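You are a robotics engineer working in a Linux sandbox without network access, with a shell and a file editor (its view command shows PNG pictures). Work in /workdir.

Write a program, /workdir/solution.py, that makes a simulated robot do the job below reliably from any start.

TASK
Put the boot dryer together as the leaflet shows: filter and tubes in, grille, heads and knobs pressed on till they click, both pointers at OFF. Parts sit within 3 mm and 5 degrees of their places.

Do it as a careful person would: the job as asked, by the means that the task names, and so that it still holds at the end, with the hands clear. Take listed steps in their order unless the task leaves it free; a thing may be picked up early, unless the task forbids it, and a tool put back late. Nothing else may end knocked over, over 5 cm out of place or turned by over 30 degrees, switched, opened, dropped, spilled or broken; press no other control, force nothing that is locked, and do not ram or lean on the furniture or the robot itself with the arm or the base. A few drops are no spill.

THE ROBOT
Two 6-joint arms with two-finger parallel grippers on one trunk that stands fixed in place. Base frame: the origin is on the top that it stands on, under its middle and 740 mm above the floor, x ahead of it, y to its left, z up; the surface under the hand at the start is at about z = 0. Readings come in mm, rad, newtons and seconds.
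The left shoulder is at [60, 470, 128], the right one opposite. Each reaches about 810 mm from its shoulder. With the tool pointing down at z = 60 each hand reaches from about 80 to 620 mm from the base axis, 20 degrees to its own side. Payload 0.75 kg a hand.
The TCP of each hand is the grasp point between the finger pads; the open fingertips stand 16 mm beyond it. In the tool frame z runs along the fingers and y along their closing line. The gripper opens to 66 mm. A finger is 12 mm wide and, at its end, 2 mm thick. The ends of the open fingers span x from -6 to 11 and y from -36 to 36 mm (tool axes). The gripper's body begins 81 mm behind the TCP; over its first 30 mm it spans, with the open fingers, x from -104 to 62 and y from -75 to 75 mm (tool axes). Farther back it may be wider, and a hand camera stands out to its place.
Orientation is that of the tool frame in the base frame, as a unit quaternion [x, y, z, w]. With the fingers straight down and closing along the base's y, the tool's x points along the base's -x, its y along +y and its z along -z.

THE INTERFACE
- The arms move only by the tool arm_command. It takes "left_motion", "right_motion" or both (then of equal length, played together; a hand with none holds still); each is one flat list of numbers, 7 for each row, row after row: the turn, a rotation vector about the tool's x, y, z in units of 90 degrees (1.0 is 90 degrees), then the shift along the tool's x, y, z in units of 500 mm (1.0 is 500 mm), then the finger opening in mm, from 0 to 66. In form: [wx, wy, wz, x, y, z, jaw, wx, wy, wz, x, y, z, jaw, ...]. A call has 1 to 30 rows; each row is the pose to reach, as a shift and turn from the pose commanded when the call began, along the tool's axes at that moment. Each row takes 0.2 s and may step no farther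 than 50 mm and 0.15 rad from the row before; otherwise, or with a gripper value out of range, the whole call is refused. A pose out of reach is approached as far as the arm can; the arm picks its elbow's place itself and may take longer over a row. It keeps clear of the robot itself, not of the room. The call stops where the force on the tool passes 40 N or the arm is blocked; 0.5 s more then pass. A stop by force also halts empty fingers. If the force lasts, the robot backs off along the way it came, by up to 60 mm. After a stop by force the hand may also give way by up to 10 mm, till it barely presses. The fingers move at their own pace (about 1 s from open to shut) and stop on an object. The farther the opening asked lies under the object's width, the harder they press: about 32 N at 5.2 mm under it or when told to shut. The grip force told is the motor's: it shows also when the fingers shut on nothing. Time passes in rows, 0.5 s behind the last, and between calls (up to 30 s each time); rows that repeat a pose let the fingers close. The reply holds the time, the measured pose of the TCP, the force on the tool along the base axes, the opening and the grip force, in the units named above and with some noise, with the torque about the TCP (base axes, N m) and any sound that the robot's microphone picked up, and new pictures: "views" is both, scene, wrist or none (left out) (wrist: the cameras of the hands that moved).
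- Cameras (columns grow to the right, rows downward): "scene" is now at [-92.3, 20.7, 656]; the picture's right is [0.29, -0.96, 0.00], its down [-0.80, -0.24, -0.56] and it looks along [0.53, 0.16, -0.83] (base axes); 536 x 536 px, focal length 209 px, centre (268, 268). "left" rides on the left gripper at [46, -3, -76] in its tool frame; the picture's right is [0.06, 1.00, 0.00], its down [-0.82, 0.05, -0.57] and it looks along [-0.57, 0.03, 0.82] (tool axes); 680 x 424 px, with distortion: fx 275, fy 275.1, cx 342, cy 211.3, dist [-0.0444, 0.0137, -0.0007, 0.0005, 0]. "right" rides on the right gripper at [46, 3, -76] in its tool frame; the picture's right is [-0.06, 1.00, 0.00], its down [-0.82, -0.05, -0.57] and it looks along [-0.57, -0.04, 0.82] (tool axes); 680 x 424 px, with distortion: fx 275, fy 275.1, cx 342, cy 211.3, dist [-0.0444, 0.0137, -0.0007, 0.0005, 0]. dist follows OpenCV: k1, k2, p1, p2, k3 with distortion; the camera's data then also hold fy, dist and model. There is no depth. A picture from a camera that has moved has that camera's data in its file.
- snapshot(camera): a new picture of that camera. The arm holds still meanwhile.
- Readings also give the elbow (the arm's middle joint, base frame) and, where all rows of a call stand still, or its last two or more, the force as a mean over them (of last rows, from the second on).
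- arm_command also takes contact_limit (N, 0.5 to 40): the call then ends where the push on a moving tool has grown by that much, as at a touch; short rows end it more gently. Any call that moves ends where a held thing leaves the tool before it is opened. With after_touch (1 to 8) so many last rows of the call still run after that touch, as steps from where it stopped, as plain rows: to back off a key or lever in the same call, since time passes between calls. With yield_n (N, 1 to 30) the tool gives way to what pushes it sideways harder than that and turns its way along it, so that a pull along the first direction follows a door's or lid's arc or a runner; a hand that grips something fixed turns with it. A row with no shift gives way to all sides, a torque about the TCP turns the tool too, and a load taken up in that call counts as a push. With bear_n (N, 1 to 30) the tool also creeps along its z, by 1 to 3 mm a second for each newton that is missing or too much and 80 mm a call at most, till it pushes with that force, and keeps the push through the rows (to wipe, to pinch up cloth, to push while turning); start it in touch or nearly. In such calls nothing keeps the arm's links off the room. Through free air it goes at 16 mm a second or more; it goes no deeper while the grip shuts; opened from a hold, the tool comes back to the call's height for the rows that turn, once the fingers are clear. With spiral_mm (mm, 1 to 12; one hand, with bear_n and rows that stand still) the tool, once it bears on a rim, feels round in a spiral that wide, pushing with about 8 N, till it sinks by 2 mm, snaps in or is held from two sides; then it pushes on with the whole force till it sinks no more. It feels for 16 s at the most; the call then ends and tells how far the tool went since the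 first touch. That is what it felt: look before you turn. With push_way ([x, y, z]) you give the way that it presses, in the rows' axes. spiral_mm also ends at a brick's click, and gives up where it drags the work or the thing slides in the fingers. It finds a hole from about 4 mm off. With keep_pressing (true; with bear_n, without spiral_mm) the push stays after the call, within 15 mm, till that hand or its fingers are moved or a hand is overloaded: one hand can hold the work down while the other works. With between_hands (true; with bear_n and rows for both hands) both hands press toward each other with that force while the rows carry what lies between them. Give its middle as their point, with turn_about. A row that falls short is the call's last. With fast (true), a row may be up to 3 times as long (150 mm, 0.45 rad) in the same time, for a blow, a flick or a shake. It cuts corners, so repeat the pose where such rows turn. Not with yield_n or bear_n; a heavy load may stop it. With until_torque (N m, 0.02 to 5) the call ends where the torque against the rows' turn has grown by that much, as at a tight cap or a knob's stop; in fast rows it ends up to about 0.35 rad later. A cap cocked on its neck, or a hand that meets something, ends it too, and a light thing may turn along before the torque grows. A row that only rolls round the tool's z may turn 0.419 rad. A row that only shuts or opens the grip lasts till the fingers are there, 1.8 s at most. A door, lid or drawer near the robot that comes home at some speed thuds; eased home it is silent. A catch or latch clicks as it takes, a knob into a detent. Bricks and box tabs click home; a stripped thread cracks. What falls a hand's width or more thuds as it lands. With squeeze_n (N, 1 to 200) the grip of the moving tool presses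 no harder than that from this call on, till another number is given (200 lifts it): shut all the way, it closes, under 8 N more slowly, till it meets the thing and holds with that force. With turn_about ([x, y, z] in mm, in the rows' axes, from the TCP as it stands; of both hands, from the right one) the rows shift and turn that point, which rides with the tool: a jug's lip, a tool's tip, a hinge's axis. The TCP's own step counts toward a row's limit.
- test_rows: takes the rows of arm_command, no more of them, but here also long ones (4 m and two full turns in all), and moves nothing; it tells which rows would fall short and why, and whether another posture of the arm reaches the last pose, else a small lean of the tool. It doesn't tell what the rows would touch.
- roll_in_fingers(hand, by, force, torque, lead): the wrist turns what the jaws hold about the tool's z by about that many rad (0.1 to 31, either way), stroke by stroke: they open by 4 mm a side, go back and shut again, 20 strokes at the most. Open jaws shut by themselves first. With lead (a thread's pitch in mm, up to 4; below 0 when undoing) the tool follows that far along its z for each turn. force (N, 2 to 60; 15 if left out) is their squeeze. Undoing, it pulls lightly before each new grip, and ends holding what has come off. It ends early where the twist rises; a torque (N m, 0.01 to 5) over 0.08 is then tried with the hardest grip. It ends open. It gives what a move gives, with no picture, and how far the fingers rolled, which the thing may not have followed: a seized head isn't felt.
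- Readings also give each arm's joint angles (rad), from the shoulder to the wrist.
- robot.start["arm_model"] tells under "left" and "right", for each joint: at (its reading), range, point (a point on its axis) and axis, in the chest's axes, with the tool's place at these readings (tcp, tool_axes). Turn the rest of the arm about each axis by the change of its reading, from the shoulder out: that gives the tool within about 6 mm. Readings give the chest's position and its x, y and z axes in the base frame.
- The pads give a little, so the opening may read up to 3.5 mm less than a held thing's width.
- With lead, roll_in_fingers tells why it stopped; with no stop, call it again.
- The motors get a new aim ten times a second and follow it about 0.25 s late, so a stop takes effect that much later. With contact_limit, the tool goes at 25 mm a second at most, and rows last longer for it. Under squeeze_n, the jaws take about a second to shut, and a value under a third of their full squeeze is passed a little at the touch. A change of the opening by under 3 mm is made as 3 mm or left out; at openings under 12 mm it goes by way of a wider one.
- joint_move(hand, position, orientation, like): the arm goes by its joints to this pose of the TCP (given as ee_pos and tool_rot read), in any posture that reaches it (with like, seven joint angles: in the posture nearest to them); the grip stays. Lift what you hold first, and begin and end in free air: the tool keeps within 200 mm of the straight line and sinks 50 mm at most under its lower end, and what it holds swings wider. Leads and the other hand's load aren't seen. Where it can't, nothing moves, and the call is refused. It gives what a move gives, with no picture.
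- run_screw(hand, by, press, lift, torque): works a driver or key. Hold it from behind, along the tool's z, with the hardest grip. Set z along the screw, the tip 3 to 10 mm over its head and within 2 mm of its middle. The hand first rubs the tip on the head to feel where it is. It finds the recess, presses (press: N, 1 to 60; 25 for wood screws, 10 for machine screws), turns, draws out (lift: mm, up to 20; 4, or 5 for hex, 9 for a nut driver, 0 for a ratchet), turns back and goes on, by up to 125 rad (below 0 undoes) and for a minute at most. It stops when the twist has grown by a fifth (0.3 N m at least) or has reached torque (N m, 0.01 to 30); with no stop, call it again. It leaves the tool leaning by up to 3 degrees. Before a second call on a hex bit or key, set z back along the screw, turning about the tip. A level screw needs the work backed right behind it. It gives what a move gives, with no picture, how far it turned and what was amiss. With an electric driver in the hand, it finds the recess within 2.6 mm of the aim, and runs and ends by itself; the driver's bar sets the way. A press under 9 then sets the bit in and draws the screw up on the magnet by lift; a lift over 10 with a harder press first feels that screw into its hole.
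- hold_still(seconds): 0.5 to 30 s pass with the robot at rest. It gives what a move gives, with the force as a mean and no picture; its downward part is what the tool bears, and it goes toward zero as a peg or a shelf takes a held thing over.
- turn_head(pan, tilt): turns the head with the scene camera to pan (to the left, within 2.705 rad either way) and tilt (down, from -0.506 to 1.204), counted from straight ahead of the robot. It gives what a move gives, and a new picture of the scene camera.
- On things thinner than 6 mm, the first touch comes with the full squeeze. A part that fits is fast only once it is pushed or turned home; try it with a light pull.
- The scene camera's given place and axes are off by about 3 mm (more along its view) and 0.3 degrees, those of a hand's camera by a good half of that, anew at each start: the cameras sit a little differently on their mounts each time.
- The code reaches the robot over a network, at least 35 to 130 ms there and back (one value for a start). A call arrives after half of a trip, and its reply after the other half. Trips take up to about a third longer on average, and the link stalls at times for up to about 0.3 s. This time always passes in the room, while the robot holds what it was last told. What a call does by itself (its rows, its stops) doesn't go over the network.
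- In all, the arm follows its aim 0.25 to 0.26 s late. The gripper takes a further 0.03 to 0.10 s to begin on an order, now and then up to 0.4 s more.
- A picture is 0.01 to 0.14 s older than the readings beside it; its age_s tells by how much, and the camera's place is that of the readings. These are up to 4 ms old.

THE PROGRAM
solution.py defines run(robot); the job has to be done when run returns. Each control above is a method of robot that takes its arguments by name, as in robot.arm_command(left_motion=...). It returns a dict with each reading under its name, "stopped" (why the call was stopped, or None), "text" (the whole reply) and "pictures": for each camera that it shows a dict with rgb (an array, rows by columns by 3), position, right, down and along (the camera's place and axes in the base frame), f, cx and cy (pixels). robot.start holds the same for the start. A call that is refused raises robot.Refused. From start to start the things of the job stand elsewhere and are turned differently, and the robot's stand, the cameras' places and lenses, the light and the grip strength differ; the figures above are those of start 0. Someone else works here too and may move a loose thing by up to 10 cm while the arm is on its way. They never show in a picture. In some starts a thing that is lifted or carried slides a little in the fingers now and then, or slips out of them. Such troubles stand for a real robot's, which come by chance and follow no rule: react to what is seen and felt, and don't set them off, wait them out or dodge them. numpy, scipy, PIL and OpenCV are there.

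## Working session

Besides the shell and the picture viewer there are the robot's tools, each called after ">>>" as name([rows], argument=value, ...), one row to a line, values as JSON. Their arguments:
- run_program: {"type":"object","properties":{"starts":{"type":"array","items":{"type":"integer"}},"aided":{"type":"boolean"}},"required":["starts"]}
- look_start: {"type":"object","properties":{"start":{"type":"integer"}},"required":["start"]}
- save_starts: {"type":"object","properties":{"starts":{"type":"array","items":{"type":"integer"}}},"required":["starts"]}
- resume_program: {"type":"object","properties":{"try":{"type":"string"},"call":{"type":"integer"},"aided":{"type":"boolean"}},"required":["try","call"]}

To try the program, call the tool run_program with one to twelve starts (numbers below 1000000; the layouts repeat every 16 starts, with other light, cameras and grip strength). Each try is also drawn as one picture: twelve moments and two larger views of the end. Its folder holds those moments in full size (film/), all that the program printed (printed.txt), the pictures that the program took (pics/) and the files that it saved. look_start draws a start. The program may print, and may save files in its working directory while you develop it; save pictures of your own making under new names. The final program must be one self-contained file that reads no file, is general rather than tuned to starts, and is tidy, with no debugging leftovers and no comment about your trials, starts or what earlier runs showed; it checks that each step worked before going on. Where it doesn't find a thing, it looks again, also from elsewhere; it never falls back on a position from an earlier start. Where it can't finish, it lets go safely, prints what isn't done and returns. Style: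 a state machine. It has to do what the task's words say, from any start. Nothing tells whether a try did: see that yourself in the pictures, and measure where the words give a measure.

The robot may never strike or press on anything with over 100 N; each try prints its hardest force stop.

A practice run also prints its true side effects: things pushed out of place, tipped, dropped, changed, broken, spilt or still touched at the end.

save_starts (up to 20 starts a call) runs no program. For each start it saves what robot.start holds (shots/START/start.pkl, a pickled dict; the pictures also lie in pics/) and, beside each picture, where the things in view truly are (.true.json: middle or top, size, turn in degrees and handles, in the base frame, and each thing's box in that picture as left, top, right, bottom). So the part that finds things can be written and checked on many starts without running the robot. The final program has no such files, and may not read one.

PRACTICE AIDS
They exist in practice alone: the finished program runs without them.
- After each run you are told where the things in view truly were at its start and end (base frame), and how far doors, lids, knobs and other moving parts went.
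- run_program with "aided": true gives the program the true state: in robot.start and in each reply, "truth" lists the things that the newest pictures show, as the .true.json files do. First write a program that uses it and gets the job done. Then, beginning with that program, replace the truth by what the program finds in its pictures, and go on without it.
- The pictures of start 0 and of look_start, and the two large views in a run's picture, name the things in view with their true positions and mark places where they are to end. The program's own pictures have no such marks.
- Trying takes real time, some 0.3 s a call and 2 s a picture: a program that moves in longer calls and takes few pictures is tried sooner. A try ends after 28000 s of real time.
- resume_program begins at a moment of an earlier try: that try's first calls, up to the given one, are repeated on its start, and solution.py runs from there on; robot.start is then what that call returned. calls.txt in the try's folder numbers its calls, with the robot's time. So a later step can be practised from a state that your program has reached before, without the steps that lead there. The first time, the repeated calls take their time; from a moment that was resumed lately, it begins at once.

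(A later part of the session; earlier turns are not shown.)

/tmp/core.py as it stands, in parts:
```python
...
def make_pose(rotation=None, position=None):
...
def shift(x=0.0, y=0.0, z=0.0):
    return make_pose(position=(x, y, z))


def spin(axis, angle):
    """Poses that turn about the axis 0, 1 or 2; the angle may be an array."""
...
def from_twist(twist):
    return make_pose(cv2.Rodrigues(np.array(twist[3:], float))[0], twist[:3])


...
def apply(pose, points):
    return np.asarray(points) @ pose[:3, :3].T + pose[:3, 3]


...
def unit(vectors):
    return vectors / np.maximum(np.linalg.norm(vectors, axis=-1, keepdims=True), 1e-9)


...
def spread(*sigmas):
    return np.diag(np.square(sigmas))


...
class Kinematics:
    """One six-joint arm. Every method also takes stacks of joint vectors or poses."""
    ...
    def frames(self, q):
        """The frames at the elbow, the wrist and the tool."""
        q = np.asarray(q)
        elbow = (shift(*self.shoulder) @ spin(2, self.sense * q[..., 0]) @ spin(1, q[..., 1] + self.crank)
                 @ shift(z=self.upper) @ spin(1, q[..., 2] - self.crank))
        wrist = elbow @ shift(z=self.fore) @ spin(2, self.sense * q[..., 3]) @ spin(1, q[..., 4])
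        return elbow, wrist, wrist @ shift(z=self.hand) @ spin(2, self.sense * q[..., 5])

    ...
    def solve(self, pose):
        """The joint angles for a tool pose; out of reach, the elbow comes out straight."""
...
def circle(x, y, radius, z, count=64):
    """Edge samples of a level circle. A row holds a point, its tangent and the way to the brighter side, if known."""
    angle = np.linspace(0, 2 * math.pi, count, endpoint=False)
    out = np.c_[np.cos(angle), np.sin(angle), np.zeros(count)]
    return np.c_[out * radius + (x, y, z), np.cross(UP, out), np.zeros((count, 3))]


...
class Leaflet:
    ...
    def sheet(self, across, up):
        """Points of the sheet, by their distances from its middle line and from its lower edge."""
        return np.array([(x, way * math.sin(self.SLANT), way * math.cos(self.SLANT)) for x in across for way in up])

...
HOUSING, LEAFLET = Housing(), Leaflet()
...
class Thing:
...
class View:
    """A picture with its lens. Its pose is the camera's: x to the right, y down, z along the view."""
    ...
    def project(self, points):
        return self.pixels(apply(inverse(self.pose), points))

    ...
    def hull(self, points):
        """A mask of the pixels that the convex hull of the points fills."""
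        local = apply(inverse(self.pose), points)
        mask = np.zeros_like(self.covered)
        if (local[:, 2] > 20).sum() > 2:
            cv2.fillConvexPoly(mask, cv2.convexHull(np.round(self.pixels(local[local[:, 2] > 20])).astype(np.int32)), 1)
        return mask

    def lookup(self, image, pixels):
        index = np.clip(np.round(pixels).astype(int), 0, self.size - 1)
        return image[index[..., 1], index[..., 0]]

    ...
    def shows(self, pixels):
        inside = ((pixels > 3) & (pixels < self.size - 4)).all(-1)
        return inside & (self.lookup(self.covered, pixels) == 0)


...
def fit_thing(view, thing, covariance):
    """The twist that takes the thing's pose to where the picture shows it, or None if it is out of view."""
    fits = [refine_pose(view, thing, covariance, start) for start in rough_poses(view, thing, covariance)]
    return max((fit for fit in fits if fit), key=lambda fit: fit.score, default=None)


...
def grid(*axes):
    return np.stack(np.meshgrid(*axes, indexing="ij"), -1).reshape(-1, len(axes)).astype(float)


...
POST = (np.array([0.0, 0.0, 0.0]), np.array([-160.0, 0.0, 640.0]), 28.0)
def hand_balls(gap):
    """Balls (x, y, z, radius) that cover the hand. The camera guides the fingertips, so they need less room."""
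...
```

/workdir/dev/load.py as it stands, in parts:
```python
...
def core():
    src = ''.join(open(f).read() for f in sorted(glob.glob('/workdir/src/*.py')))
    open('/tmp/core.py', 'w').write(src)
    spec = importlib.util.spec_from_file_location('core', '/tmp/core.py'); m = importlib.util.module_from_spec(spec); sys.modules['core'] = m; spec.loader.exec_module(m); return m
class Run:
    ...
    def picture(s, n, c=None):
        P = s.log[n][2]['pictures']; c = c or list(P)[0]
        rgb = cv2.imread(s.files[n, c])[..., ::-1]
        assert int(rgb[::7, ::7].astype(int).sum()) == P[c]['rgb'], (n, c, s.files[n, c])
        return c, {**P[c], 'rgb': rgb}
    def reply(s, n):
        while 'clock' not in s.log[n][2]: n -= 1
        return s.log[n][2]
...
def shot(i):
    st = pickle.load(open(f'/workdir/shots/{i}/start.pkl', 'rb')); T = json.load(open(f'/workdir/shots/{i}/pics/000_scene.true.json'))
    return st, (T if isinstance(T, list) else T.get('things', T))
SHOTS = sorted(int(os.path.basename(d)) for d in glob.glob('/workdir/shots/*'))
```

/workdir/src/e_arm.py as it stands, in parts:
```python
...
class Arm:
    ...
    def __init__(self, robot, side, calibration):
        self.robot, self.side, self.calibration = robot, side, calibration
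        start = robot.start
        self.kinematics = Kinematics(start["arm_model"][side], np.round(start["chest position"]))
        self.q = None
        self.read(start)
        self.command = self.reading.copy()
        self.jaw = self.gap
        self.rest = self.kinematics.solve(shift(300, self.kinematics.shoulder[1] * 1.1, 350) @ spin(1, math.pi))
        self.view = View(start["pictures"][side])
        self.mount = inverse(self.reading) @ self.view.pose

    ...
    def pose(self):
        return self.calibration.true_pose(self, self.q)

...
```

```bash
cd /workdir && cat dev/load.py dev/surveytest.py dev/e5.py dev/e6.py dev/mont.py; ls runs/010_start0 runs/010_start0/pics; cat runs/010_start0/printed.txt | head -30
```

```text
import sys, pickle, glob, os, importlib.util, numpy as np, cv2
np.set_printoptions(precision=2, suppress=True, linewidth=200)
def core():
    src = ''.join(open(f).read() for f in sorted(glob.glob('/workdir/src/*.py')))
    open('/tmp/core.py', 'w').write(src)
    spec = importlib.util.spec_from_file_location('core', '/tmp/core.py'); m = importlib.util.module_from_spec(spec); sys.modules['core'] = m; spec.loader.exec_module(m); return m
class Run:
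    def __init__(s, name):
        s.dir = glob.glob(f'/workdir/runs/{name}*')[0] if not os.path.isdir(f'/workdir/runs/{name}') else f'/workdir/runs/{name}'
        s.log, s.fits = pickle.load(open(s.dir + '/log.pkl', 'rb')); s.files = {}
        left = {c: sorted(glob.glob(f'{s.dir}/pics/*_{c}.png'), key=lambda f: int(os.path.basename(f).split('_')[0])) for c in ('left', 'right', 'scene')}
        for n, (name, kw, r) in enumerate(s.log):
            for c in r.get('pictures', {}):
                if left[c]: s.files[n, c] = left[c].pop(0)
    def picture(s, n, c=None):
        P = s.log[n][2]['pictures']; c = c or list(P)[0]
        rgb = cv2.imread(s.files[n, c])[..., ::-1]
        assert int(rgb[::7, ::7].astype(int).sum()) == P[c]['rgb'], (n, c, s.files[n, c])
        return c, {**P[c], 'rgb': rgb}
    def reply(s, n):
        while 'clock' not in s.log[n][2]: n -= 1
        return s.log[n][2]
    def view(s, m, n, pose=None):
        c, p = s.picture(n); v = m.View(p)
        if c != 'scene':
            st = s.log[0][2]; T = m.make_pose(m.Rotation.from_quat(st[c + '_tool_rot']).as_matrix(), st[c + '_ee_pos'])
            v.mount = m.inverse(T) @ m.View(s.picture(0, c)[1]).pose; v.gap = s.reply(n)[c + '_finger_gap']; v.cover_fingers(v.mount, v.gap)
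        if pose is not None: v.pose = pose
        return v
import json
def shot(i):
    st = pickle.load(open(f'/workdir/shots/{i}/start.pkl', 'rb')); T = json.load(open(f'/workdir/shots/{i}/pics/000_scene.true.json'))
    return st, (T if isinstance(T, list) else T.get('things', T))
SHOTS = sorted(int(os.path.basename(d)) for d in glob.glob('/workdir/shots/*'))
from load import *
import time
m=core()
KS=[m.BOOT_HEAD]*2+[m.GLOVE_HEAD]*2+[m.FILTER,m.HEAT_KNOB,m.GRILLE]+[m.BOOT_TUBE]*2+[m.GLOVE_TUBE]*2+[m.TIMER_KNOB]
CUBE=m.unit(m.grid(*[(-1,0,1)]*3))
def blob(b): b=np.array(b,float); return (b[:,None,:3]+b[:,None,3:]*CUBE).reshape(-1,3)
for i in [int(a) for a in sys.argv[1:]] or SHOTS:
    st,T=shot(i); v=m.View(st['pictures']['scene']); t0=time.time()
    cal=m.Calibration()
    class Rb: start=st
    for s in ('left','right'):
        a=m.Arm(Rb,s,cal); el,wr,to=a.kinematics.frames(a.q); sh=a.kinematics.shoulder
        hb=m.hand_balls(66); hb=np.c_[m.apply(to,hb[:,:3]),np.maximum(hb[:,3],4)+6]
        for g in ([(*sh,50),(*el[:3,3],55)],[(*el[:3,3],55),(*wr[:3,3],50)],hb[:10],hb[10:20],hb[20:]): v.covered|=v.hull(blob(g))
        v.covered|=v.hull(np.vstack([m.circle(*sh[:2],r,z)[:,:3] for r,z in ((120,0),(120,14),(85,120))])); v.covered|=v.hull(m.grid([-190,0],[sh[1]-75,sh[1]+75],[0,40]))
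    v.covered|=v.hull(blob([(0,0,0,52)]+[(*(m.POST[1]*s),30) for s in np.linspace(0,.85,8)]))
    f=m.Finder(v); things=[]; line=''
    P,r=f.find_fixture(m.HOUSING,(300,0),420,np.arange(0,360,8)*m.DEG); d=m.Thing(m.HOUSING,P)
    ft=m.fit_thing(v,d,m.spread(4,4,.1,.001,.001,.02)); d.pose=d.pose@m.from_twist(ft.twist); f.claim(d); things.append(d)
    o=T[0]; line+='%d dryer %.2f m%.2f %s %.1f |'%(i,r,ft.matched,(d.pose[:2,3]-o['centre'][:2]).round(),m.wrap(m.heading(d.pose)-o['yaw']*m.DEG)/m.DEG); t1=time.time()
    P,r=f.find_fixture(m.LEAFLET,d.pose[:2,3],330,np.arange(0,360,8)*m.DEG); l=m.Thing(m.LEAFLET,P); f.claim(l)
    o=[o for o in T if o['name']=='leaflet']; c=m.apply(P,(0,96.5,0))[:2]
    line+=' leaf %.2f %s %.0f |'%(r,(c-o[0]['centre'][:2]).round() if o else c,m.heading(P)/m.DEG-(o[0]['yaw'] if o else 0)); t2=time.time()
    for k in KS:
        P,r=f.find_part(k,d,(150,0),720)
        if P is None: line+=' NONE'; continue
        t=m.Thing(k,P); f.claim(t); things.append(t); c=m.apply(P,(0,0,k.height/2))
        e,o=min(((np.linalg.norm(c-o['centre']),j) for j,o in enumerate(T) if o['name']==k.name),default=(-1,0))
        bad=e>10 or (abs(P[2,2])<.5)!=(T[o]['tilt']>45)
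        line+=' %.2f/%.0f%s'%(r,e,('!!'+k.name+('L' if abs(P[2,2])<.5 else 'U'))*int(bad))
    extra=[f.find_part(k,d,(150,0),720)[1] for k in (m.BOOT_HEAD,m.GLOVE_HEAD,m.FILTER,m.HEAT_KNOB,m.GRILLE,m.BOOT_TUBE,m.GLOVE_TUBE,m.TIMER_KNOB)]
    print(line,'| next',np.array(extra),'t %.1f %.1f %.1f'%(t1-t0,t2-t1,time.time()-t2),flush=True)
    im=cv2.resize(v.rgb[...,::-1].astype(np.uint8)//(1+v.covered[...,None]),None,fx=2,fy=2)
    for t in things:
        for p in m.Outline(v,t,t.pose).pixels: cv2.circle(im,tuple(int(x) for x in p*2+1),0,(0,255,0),-1)
    cv2.polylines(im,[np.round(v.project(m.apply(l.pose,m.LEAFLET.sheet([-210,210],[0,306])))[[0,1,3,2]]*2).astype(np.int32)],True,(0,0,255))
    cv2.imwrite(f'/tmp/sv{i}.png',im)

def jac(K, q):
    T = K.forward(q)
    return np.array([np.r_[(K.forward(q + e)[:3, 3] - T[:3, 3]) / 1000, to_twist(K.forward(q + e) @ inverse(T))[3:]] for e in np.eye(6) * 1e-4]).T / 1e-4
def run(robot):
    st = robot.start
    print(list(st))
    r = robot.snapshot(camera='right')
    st = dict(st); st['pictures'] = r['pictures']; robot.start = st
    a = Arm(robot, 'right', Calibration()); a.jaw = 0
    a.command = a.kinematics.forward(a.q - a.LAG)
    q0, c0 = a.q.copy(), a.command.copy()
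    def show(r, tag):
        w = np.r_[r.get('right_mean force', a.force), r['right_moment']]
        tk = [o for o in r.get('truth', []) if o['name'] == 'timer knob']
        print(tag, 'pos', a.reading[:3, 3], 'dq', (a.kinematics.solve(a.command) - a.q) * 1000, 'tau', jac(a.kinematics, a.q).T @ w, 'w', w, tk and (tk[0]['foot_top_z'], tk[0]['yaw'], tk[0]['tilt']))
    for d in list(range(3, 60, 3)):
        r = a.play([moved(c0, (0, 0, -d))] * 3); show(r, d)
        if r['stopped'] or 'snap' in r['text']: break
    c = a.command.copy()
    for d in (3, 6): r = a.play([moved(c, (0, 0, -d))] * 3); show(r, ('more', d))
    a.command = a.command.copy()
    r = a.glide(a.kinematics.forward(a.q - a.LAG), step=4, rest=2, views='wrist'); show(r, 'relaxed')
    c = a.command.copy(); centre = apply(a.reading, (0, 0, PAD))
    for t in (5, 10, 15, 0):
        r = a.glide(shift(*centre) @ spin(2, t * DEG) @ shift(*-centre) @ c, rest=2, views='wrist'); show(r, ('turn', t))
    for d in range(3, 60, 3):
        r = a.play([moved(c, (0, 0, d))] * 3, views='wrist' if d % 9 == 0 else 'none'); show(r, ('pull', d))
        if r['stopped'] or 'heard' in r['text']: break

def run(robot):
    cal = Calibration(); arms = [Arm(robot, h, cal) for h in ('left', 'right')]
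    for a in arms:
        print(a.side, a.reading[:3, 3], a.q)
        up = a.kinematics.solve(moved(a.reading, (0, 0, 50)))
        a.travel([np.r_[a.q[0], a.rest[1:]], a.rest])
    robot.snapshot(camera='scene')
import sys, cv2, numpy as np
# usage: mont.py out cols scale rot files...
out, cols, sc, rot = sys.argv[1], int(sys.argv[2]), float(sys.argv[3]), int(sys.argv[4])
ims = []
for f in sys.argv[5:]:
    crop = None
    if ':' in f:
        f, c = f.split(':'); crop = [int(v) for v in c.split(',')]
    im = cv2.imread(f)
    if crop: im = im[crop[1]:crop[3], crop[0]:crop[2]]
    if rot: im = im[::-1, ::-1]
    im = cv2.resize(im, None, fx=sc, fy=sc, interpolation=cv2.INTER_CUBIC if sc > 1 else cv2.INTER_AREA)
    cv2.putText(im, f.split('/')[-1][:-4], (3, 12), 0, 0.45, (255, 0, 255), 1)
    ims.append(im)
H = max(i.shape[0] for i in ims); W = max(i.shape[1] for i in ims)
rows = -(-len(ims) // cols); M = np.zeros((rows * H, cols * W, 3), np.uint8)
for k, i in enumerate(ims): M[k // cols * H:k // cols * H + i.shape[0], k % cols * W:k % cols * W + i.shape[1]] = i
cv2.imwrite(out, M)
runs/010_start0:
calls.txt
film
film.png
log.pkl
pics
printed.txt
solution.py

runs/010_start0/pics:
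000_left.json
000_left.png
000_right.json
000_right.png
000_scene.json
000_scene.png
005_scene.json
005_scene.png
left [302.2 183.5 288.4] [ 0.87  0.09  1.26 -0.    1.81  0.87]
right [345.8 -72.2 237.6] [ 0.95  0.54  0.76 -0.    1.87  0.94]
```

```bash
cd /workdir && python3 dev/mont.py /tmp/m.png 3 1 0 runs/010_start{0,1,3,4,7,11}/pics/005_scene.png; cat runs/010_start0/calls.txt; ls shots; ls shots/8/pics
```

```text
1 5.8 s arm_command
2 12.1 s arm_command
3 12.3 s snapshot
0
1
10
11
12
13
14
15
16
17
18
19
2
20
21
22
23
24
25
26
27
28
29
3
30
31
33
39
4
40
5
56
6
7
8
9
000_left.json
000_left.png
000_left.true.json
000_right.json
000_right.png
000_right.true.json
000_scene.json
000_scene.png
000_scene.true.json[ WARN:0@0.018] global loadsave.cpp:275 findDecoder imread_('runs/010_start1/pics/005_scene.png'): can't open/read file: check file path/integrity
Traceback (most recent call last):
  File "/workdir/dev/mont.py", line 12, in <module>
    im = cv2.resize(im, None, fx=sc, fy=sc, interpolation=cv2.INTER_CUBIC if sc > 1 else cv2.INTER_AREA)
cv2.error: OpenCV(4.12.0) /io/opencv/modules/imgproc/src/resize.cpp:4208: error: (-215:Assertion failed) !ssize.empty() in function 'resize'
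```

View /tmp/m.png

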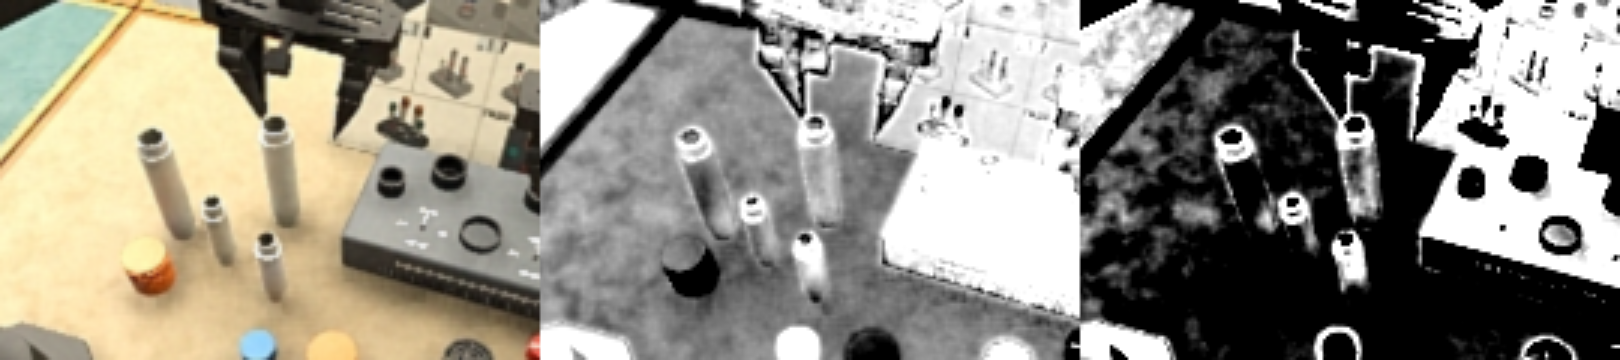

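```bash
cd /workdir && F=""; for s in 0 1 3 4 7 11; do F="$F $(ls runs/010_start$s/pics/*_scene.png | tail -1)"; done; python3 dev/mont.py /tmp/m.png 3 1 0 $F
```

```text
(no output)
```

View /tmp/m.png

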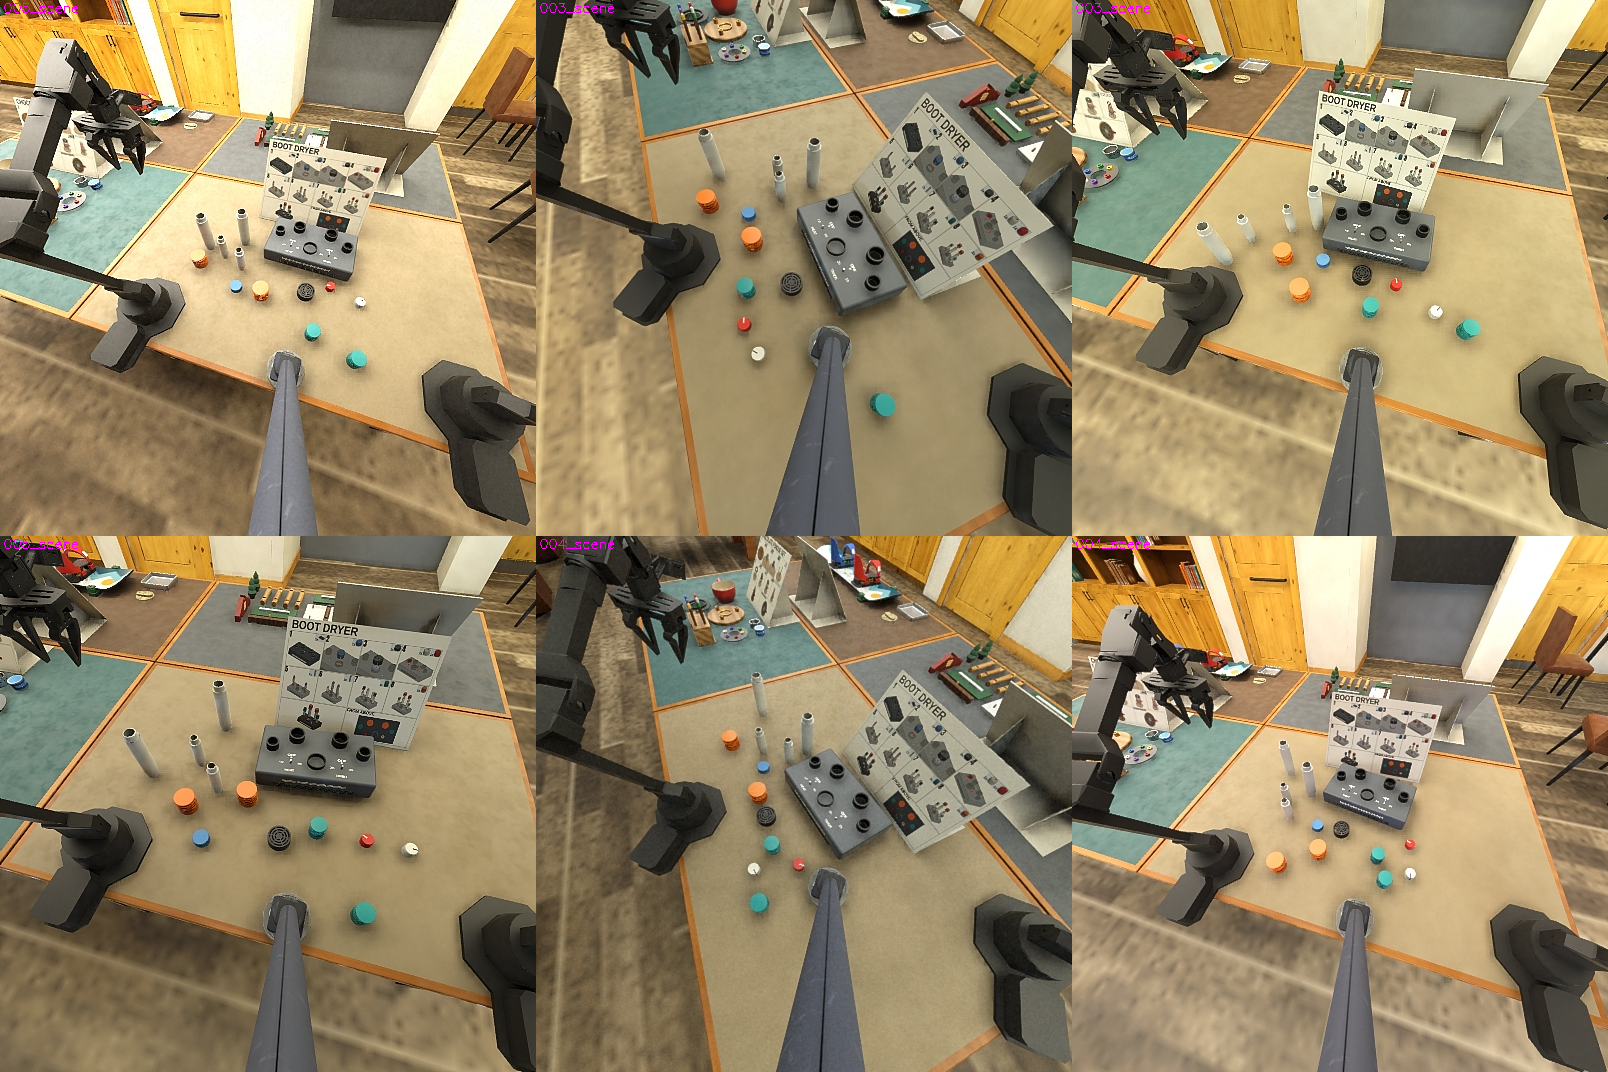

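```bash
cd /workdir && sed -i 's/        self.jaw = self.gap$/        self.jaw = min(self.gap, OPEN)/' src/e_arm.py && cat > dev/bench.py <<'EOF'
from load import *
m=core()
KINDS={k.name:k for k in (m.FILTER,m.GRILLE,m.HEAT_KNOB,m.TIMER_KNOB,m.GLOVE_TUBE,m.BOOT_TUBE,m.GLOVE_HEAD,m.BOOT_HEAD,m.HOUSING,m.LEAFLET)}
CUBE=m.unit(m.grid(*[(-1,0,1)]*3))
def blob(b): b=np.array(b,float); return (b[:,None,:3]+b[:,None,3:]*CUBE).reshape(-1,3)
def cover(v,st,rep):
    for s in ('left','right'):
        K=m.Kinematics(st['arm_model'][s],np.round(st['chest position']))
        q=K.solve(m.make_pose(m.Rotation.from_quat(rep[s+'_tool_rot']).as_matrix(),rep[s+'_ee_pos']))
        el,wr,to=K.frames(q); sh=K.shoulder
        hb=m.hand_balls(66); hb=np.c_[m.apply(to,hb[:,:3]),np.maximum(hb[:,3],4)+6]
        for g in ([(*sh,50),(*el[:3,3],55)],[(*el[:3,3],55),(*wr[:3,3],50)],hb[:10],hb[10:20],hb[20:]): v.covered|=v.hull(blob(g))
        v.covered|=v.hull(np.vstack([m.circle(*sh[:2],r,z)[:,:3] for r,z in ((120,0),(120,14),(85,120))])); v.covered|=v.hull(m.grid([-190,0],[sh[1]-75,sh[1]+75],[0,40]))
    v.covered|=v.hull(m.circle(0,0,58,0)[:,:3])|v.hull(blob([(*(m.POST[1]*s),26) for s in np.linspace(0,.85,8)]))
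def things(T):
    out=[]
    for o in T:
        if o['name'] in KINDS:
            k=KINDS[o['name']]; P=m.shift(*o['centre'][:2],o['foot_top_z'][0])@m.spin(2,o['yaw']*m.DEG)
            if k is m.LEAFLET: P=P@m.shift(y=-96.5)
            t=m.Thing(k,P); t.o=o; out.append(t)
    return out
def cases():
    for d in sorted(glob.glob('/workdir/runs/010_*')):
        r=Run(os.path.basename(d))
        if r.log[-1][0]!='snapshot': continue
        n=len(r.log)-1; v=m.View(r.picture(n)[1]); cover(v,r.log[0][2],r.reply(n)); yield 'p'+d.split('start')[1],v,things(r.log[n][2]['truth'])
    for i in SHOTS:
        st,T=shot(i); v=m.View(st['pictures']['scene']); cover(v,st,st); yield 's%d'%i,v,things(T)
EOF
cat > /tmp/col.py <<'EOF'
import sys; sys.path.insert(0,'/workdir/dev')
from bench import *
D=[]
for name,v,T in cases():
    d=T[0]; ft=m.fit_thing(v,d,m.spread(5,5,.1,.001,.001,.02))
    if ft is None or ft.matched<.6: continue
    off=(d.pose@m.from_twist(ft.twist))[:3,3]-d.pose[:3,3]; v.pose[:3,3]-=off
    v.blockers=T; lab={}; allm=v.covered.copy()
    for t in T:
        if t.kind is m.LEAFLET: M=v.hull(m.apply(t.pose,m.LEAFLET.sheet([-210,210],[0,306])))
        elif t.kind is m.HOUSING: M=v.hull(m.apply(t.pose,m.grid(*zip(m.HOUSING.LOW,m.HOUSING.HIGH))))
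        else: M=v.hull(m.apply(t.pose,np.vstack([m.circle(0,0,r,z)[:,:3] for r,z in t.kind.profile])))
        t.M=M; allm|=cv2.dilate(M,np.ones((5,5),np.uint8))*(t.o['tilt']<45)
    cnt=sum(t.M.astype(int) for t in T)+v.covered
    for t in T:
        if t.o['tilt']>45: continue
        E=cv2.erode(t.M,np.ones((4,4),np.uint8))*(cnt==1)
        lab.setdefault(t.kind.name,[]).append(v.rgb[E>0])
    lab={k:np.vstack(x) for k,x in lab.items()}
    mat=v.hull(m.grid([-30,560],[-330,480],[0]))*(allm==0); lab['mat']=v.rgb[mat>0]
    D.append((name,lab))
pickle.dump(D,open('/tmp/lab.pkl','wb'))
EOF
python3 /tmp/col.py && cat > /tmp/col2.py <<'EOF'
import pickle,numpy as np
np.set_printoptions(precision=2,suppress=True,linewidth=220)
D=pickle.load(open('/tmp/lab.pkl','rb'))
for top in (1e5,400,320,290,275,265):
    f=lambda v: np.log((v+8)/(top-v))
    def tones(v):
        L=f(v); return np.c_[L[:,2]-L[:,0],L[:,1]-(L[:,0]+L[:,2])/2,L[:,1]]
    R=[]
    for n,l in D:
        m0=np.median(tones(l['mat']),0); tb=np.vstack([l.get('boot tube',np.zeros((0,3))),l.get('glove tube',np.zeros((0,3)))])
        if len(tb)<30: continue
        a=tones(l['mat'])-m0; b=tones(tb)-m0
        R.append((np.percentile(a[:,0],97),np.percentile(b[:,0],10),np.median(b[:,0]),np.median(l['mat'][:,1])))
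    R=np.array(R); print(top,'gap',np.sort(R[:,1]-R[:,0])[:10],'mat97',np.percentile(R[:,0],[50,100]),'tube10',np.percentile(R[:,1],[0,50]))
print(np.sort(R[:,3]))
EOF
python3 /tmp/col2.py
```

```text
100000.0 gap [-0.22 -0.18 -0.17 -0.14 -0.14 -0.14 -0.12 -0.12 -0.09 -0.03] mat97 [0.04 0.35] tube10 [0.02 0.14]
400 gap [-0.32 -0.29 -0.28 -0.24 -0.23 -0.22 -0.21 -0.21 -0.06  0.04] mat97 [0.07 0.52] tube10 [0.1  0.22]
320 gap [-0.37 -0.36 -0.33 -0.32 -0.27 -0.27 -0.27 -0.26 -0.03  0.  ] mat97 [0.13 0.58] tube10 [0.14 0.27]
290 gap [-0.41 -0.4  -0.38 -0.37 -0.3  -0.3  -0.3  -0.29 -0.05 -0.  ] mat97 [0.17 0.64] tube10 [0.13 0.3 ]
275 gap [-0.45 -0.44 -0.42 -0.39 -0.33 -0.32 -0.32 -0.32 -0.09 -0.07] mat97 [0.2  0.67] tube10 [0.11 0.31]
265 gap [-0.49 -0.48 -0.43 -0.41 -0.35 -0.34 -0.33 -0.33 -0.14 -0.13] mat97 [0.23 0.7 ] tube10 [0.09 0.31]
[110.75 113.69 117.25 120.71 121.04 121.8  124.03 126.61 128.73 129.39 131.11 136.44 136.7  137.21 140.33 140.43 140.43 141.14 141.26 141.34 143.06 143.46 143.8  145.42 145.55 147.23 147.83 148.63 148.7  150.1  151.32
 153.31 156.02 157.38 161.46 162.8  170.97 176.05 181.97 183.35 185.05 186.77 190.01 199.85]
```

```bash
cd /workdir && cat > /tmp/col3.py <<'EOF'
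import sys; sys.path.insert(0,'/workdir/dev')
from bench import *
rows=[]
for name,v,T in cases():
    if name not in sys.argv[1:]: continue
    L=np.log((v.rgb+8)/(330-v.rgb)); tones=np.stack([L[...,2]-L[...,0],L[...,1]-(L[...,0]+L[...,2])/2,L[...,1]],-1)
    table=m.grid(np.arange(-50,560,12),np.arange(-350,500,12),[0]); px=v.project(table); px=px[v.shows(px)]
    tones-=np.median(v.lookup(tones,px),0)
    plain=((np.abs(tones)<(.15,.06,.7)).all(-1)&(v.covered==0)).astype(np.float32)
    tones-=cv2.GaussianBlur(tones*plain[...,None],(0,0),20)/(cv2.GaussianBlur(plain,(0,0),20)+.02)[...,None]
    c=v.project(np.mean([t.pose[:3,3] for t in T if 'tube' in t.kind.name],0)+(0,0,50)).astype(int); sl=np.s_[max(0,c[1]-60):c[1]+70,max(0,c[0]-80):c[0]+120]
    g=lambda a,lo,hi: np.repeat(np.clip((a-lo)/(hi-lo)*255,0,255)[...,None],3,-1)
    rows.append(cv2.resize(np.hstack([v.rgb[...,::-1][sl],g(tones[...,0],-.2,.6)[sl],g(tones[...,1],-.3,.3)[sl],g(tones[...,2],-1.2,1.2)[sl]]).astype(np.uint8),(1600,260),interpolation=cv2.INTER_CUBIC))
cv2.imwrite('/tmp/m.png',np.vstack(rows))
EOF
python3 /tmp/col3.py p0 p7 p11 p13 s8
```

```text
(no output)
```

View /tmp/m.png

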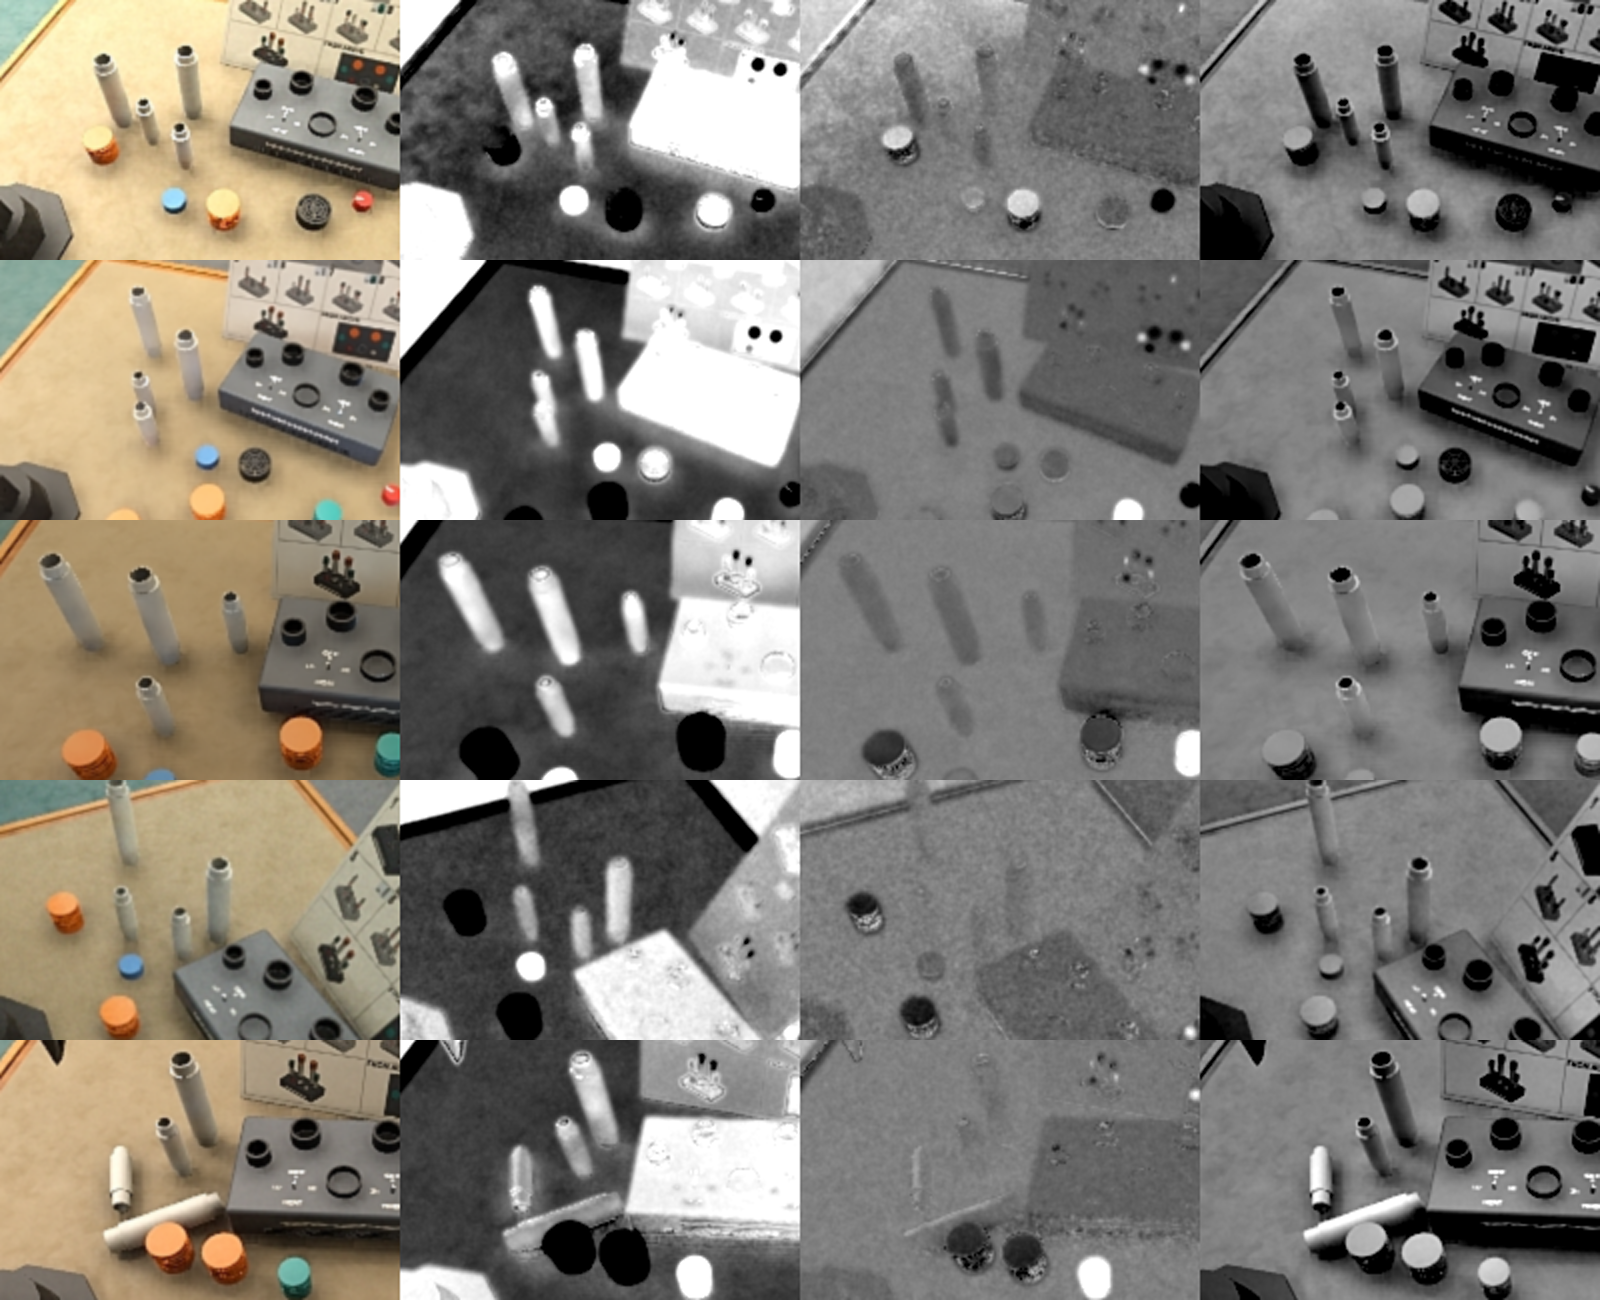

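```bash
cd /workdir && cat > /tmp/col2.py <<'EOF'
import pickle,numpy as np
np.set_printoptions(precision=2,suppress=True,linewidth=220)
D=pickle.load(open('/tmp/lab.pkl','rb'))
top=330
f=lambda v: np.log((v+8)/(top-v))
def tones(v):
    L=f(v); return np.c_[L[:,2]-L[:,0],L[:,1]-(L[:,0]+L[:,2])/2,L[:,1]]
for k in ['boot tube','glove tube','timer knob','heat knob','air filter','filter grille','glove head','boot head','dryer base','leaflet']:
    R=np.array([np.percentile(tones(l[k])-np.median(tones(l['mat']),0),[10,50,90],0) for n,l in D if k in l and len(l[k])>10])
    print('%-14s'%k,len(R),*['| %s p10 %s med %s p90 %s'%(c,np.percentile(R[:,0,i],[3]),np.percentile(R[:,1,i],[0,50,100]),np.percentile(R[:,2,i],[97])) for i,c in enumerate('cgl')])
EOF
python3 /tmp/col2.py
```

```text
boot tube      44 | c p10 [0.15] med [0.24 0.4  0.65] p90 [0.73] | g p10 [-0.12] med [-0.1  -0.04  0.  ] p90 [0.01] | l p10 [-1.01] med [-0.64 -0.15  0.25] p90 [0.49]
glove tube     44 | c p10 [0.08] med [0.2  0.37 0.59] p90 [0.67] | g p10 [-0.12] med [-0.1  -0.04  0.  ] p90 [0.] | l p10 [-1.03] med [-0.57 -0.21  0.19] p90 [0.45]
timer knob     44 | c p10 [0.15] med [0.21 0.32 0.88] p90 [0.89] | g p10 [-0.14] med [-0.13 -0.02  0.06] p90 [0.08] | l p10 [-0.51] med [0.72 1.01 1.27] p90 [1.3]
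heat knob      44 | c p10 [-1.65] med [-1.53 -1.13 -0.87] p90 [-0.25] | g p10 [-1.09] med [-0.99 -0.76 -0.65] p90 [-0.27] | l p10 [-2.34] med [-1.33 -0.82 -0.58] p90 [-0.05]
air filter     44 | c p10 [0.84] med [1.49 1.73 2.16] p90 [2.22] | g p10 [-0.12] med [-0.1  -0.06  0.03] p90 [0.01] | l p10 [-1.38] med [-0.03  0.12  0.28] p90 [0.33]
filter grille  44 | c p10 [0.24] med [0.44 0.53 0.72] p90 [0.75] | g p10 [-0.14] med [-0.12 -0.08 -0.06] p90 [-0.03] | l p10 [-2.11] med [-1.66 -1.04 -0.86] p90 [-0.62]
glove head     44 | c p10 [1.] med [1.38 1.66 2.09] p90 [2.2] | g p10 [0.28] med [0.4  0.51 0.65] p90 [0.71] | l p10 [-1.28] med [0.07 0.2  0.4 ] p90 [0.5]
boot head      44 | c p10 [-2.03] med [-1.93 -1.34 -0.27] p90 [-0.27] | g p10 [-0.37] med [-0.33 -0.2   0.16] p90 [0.16] | l p10 [-1.7] med [-0.39  0.09  0.4 ] p90 [0.51]
dryer base     44 | c p10 [0.35] med [0.55 0.65 0.86] p90 [0.94] | g p10 [-0.14] med [-0.12 -0.08 -0.07] p90 [-0.04] | l p10 [-2.15] med [-0.84 -0.45 -0.15] p90 [-0.03]
leaflet        36 | c p10 [0.17] med [0.17 0.36 0.55] p90 [0.72] | g p10 [-0.11] med [-0.1  -0.04  0.01] p90 [0.] | l p10 [-1.52] med [-1.    0.14  0.46] p90 [0.55]
```

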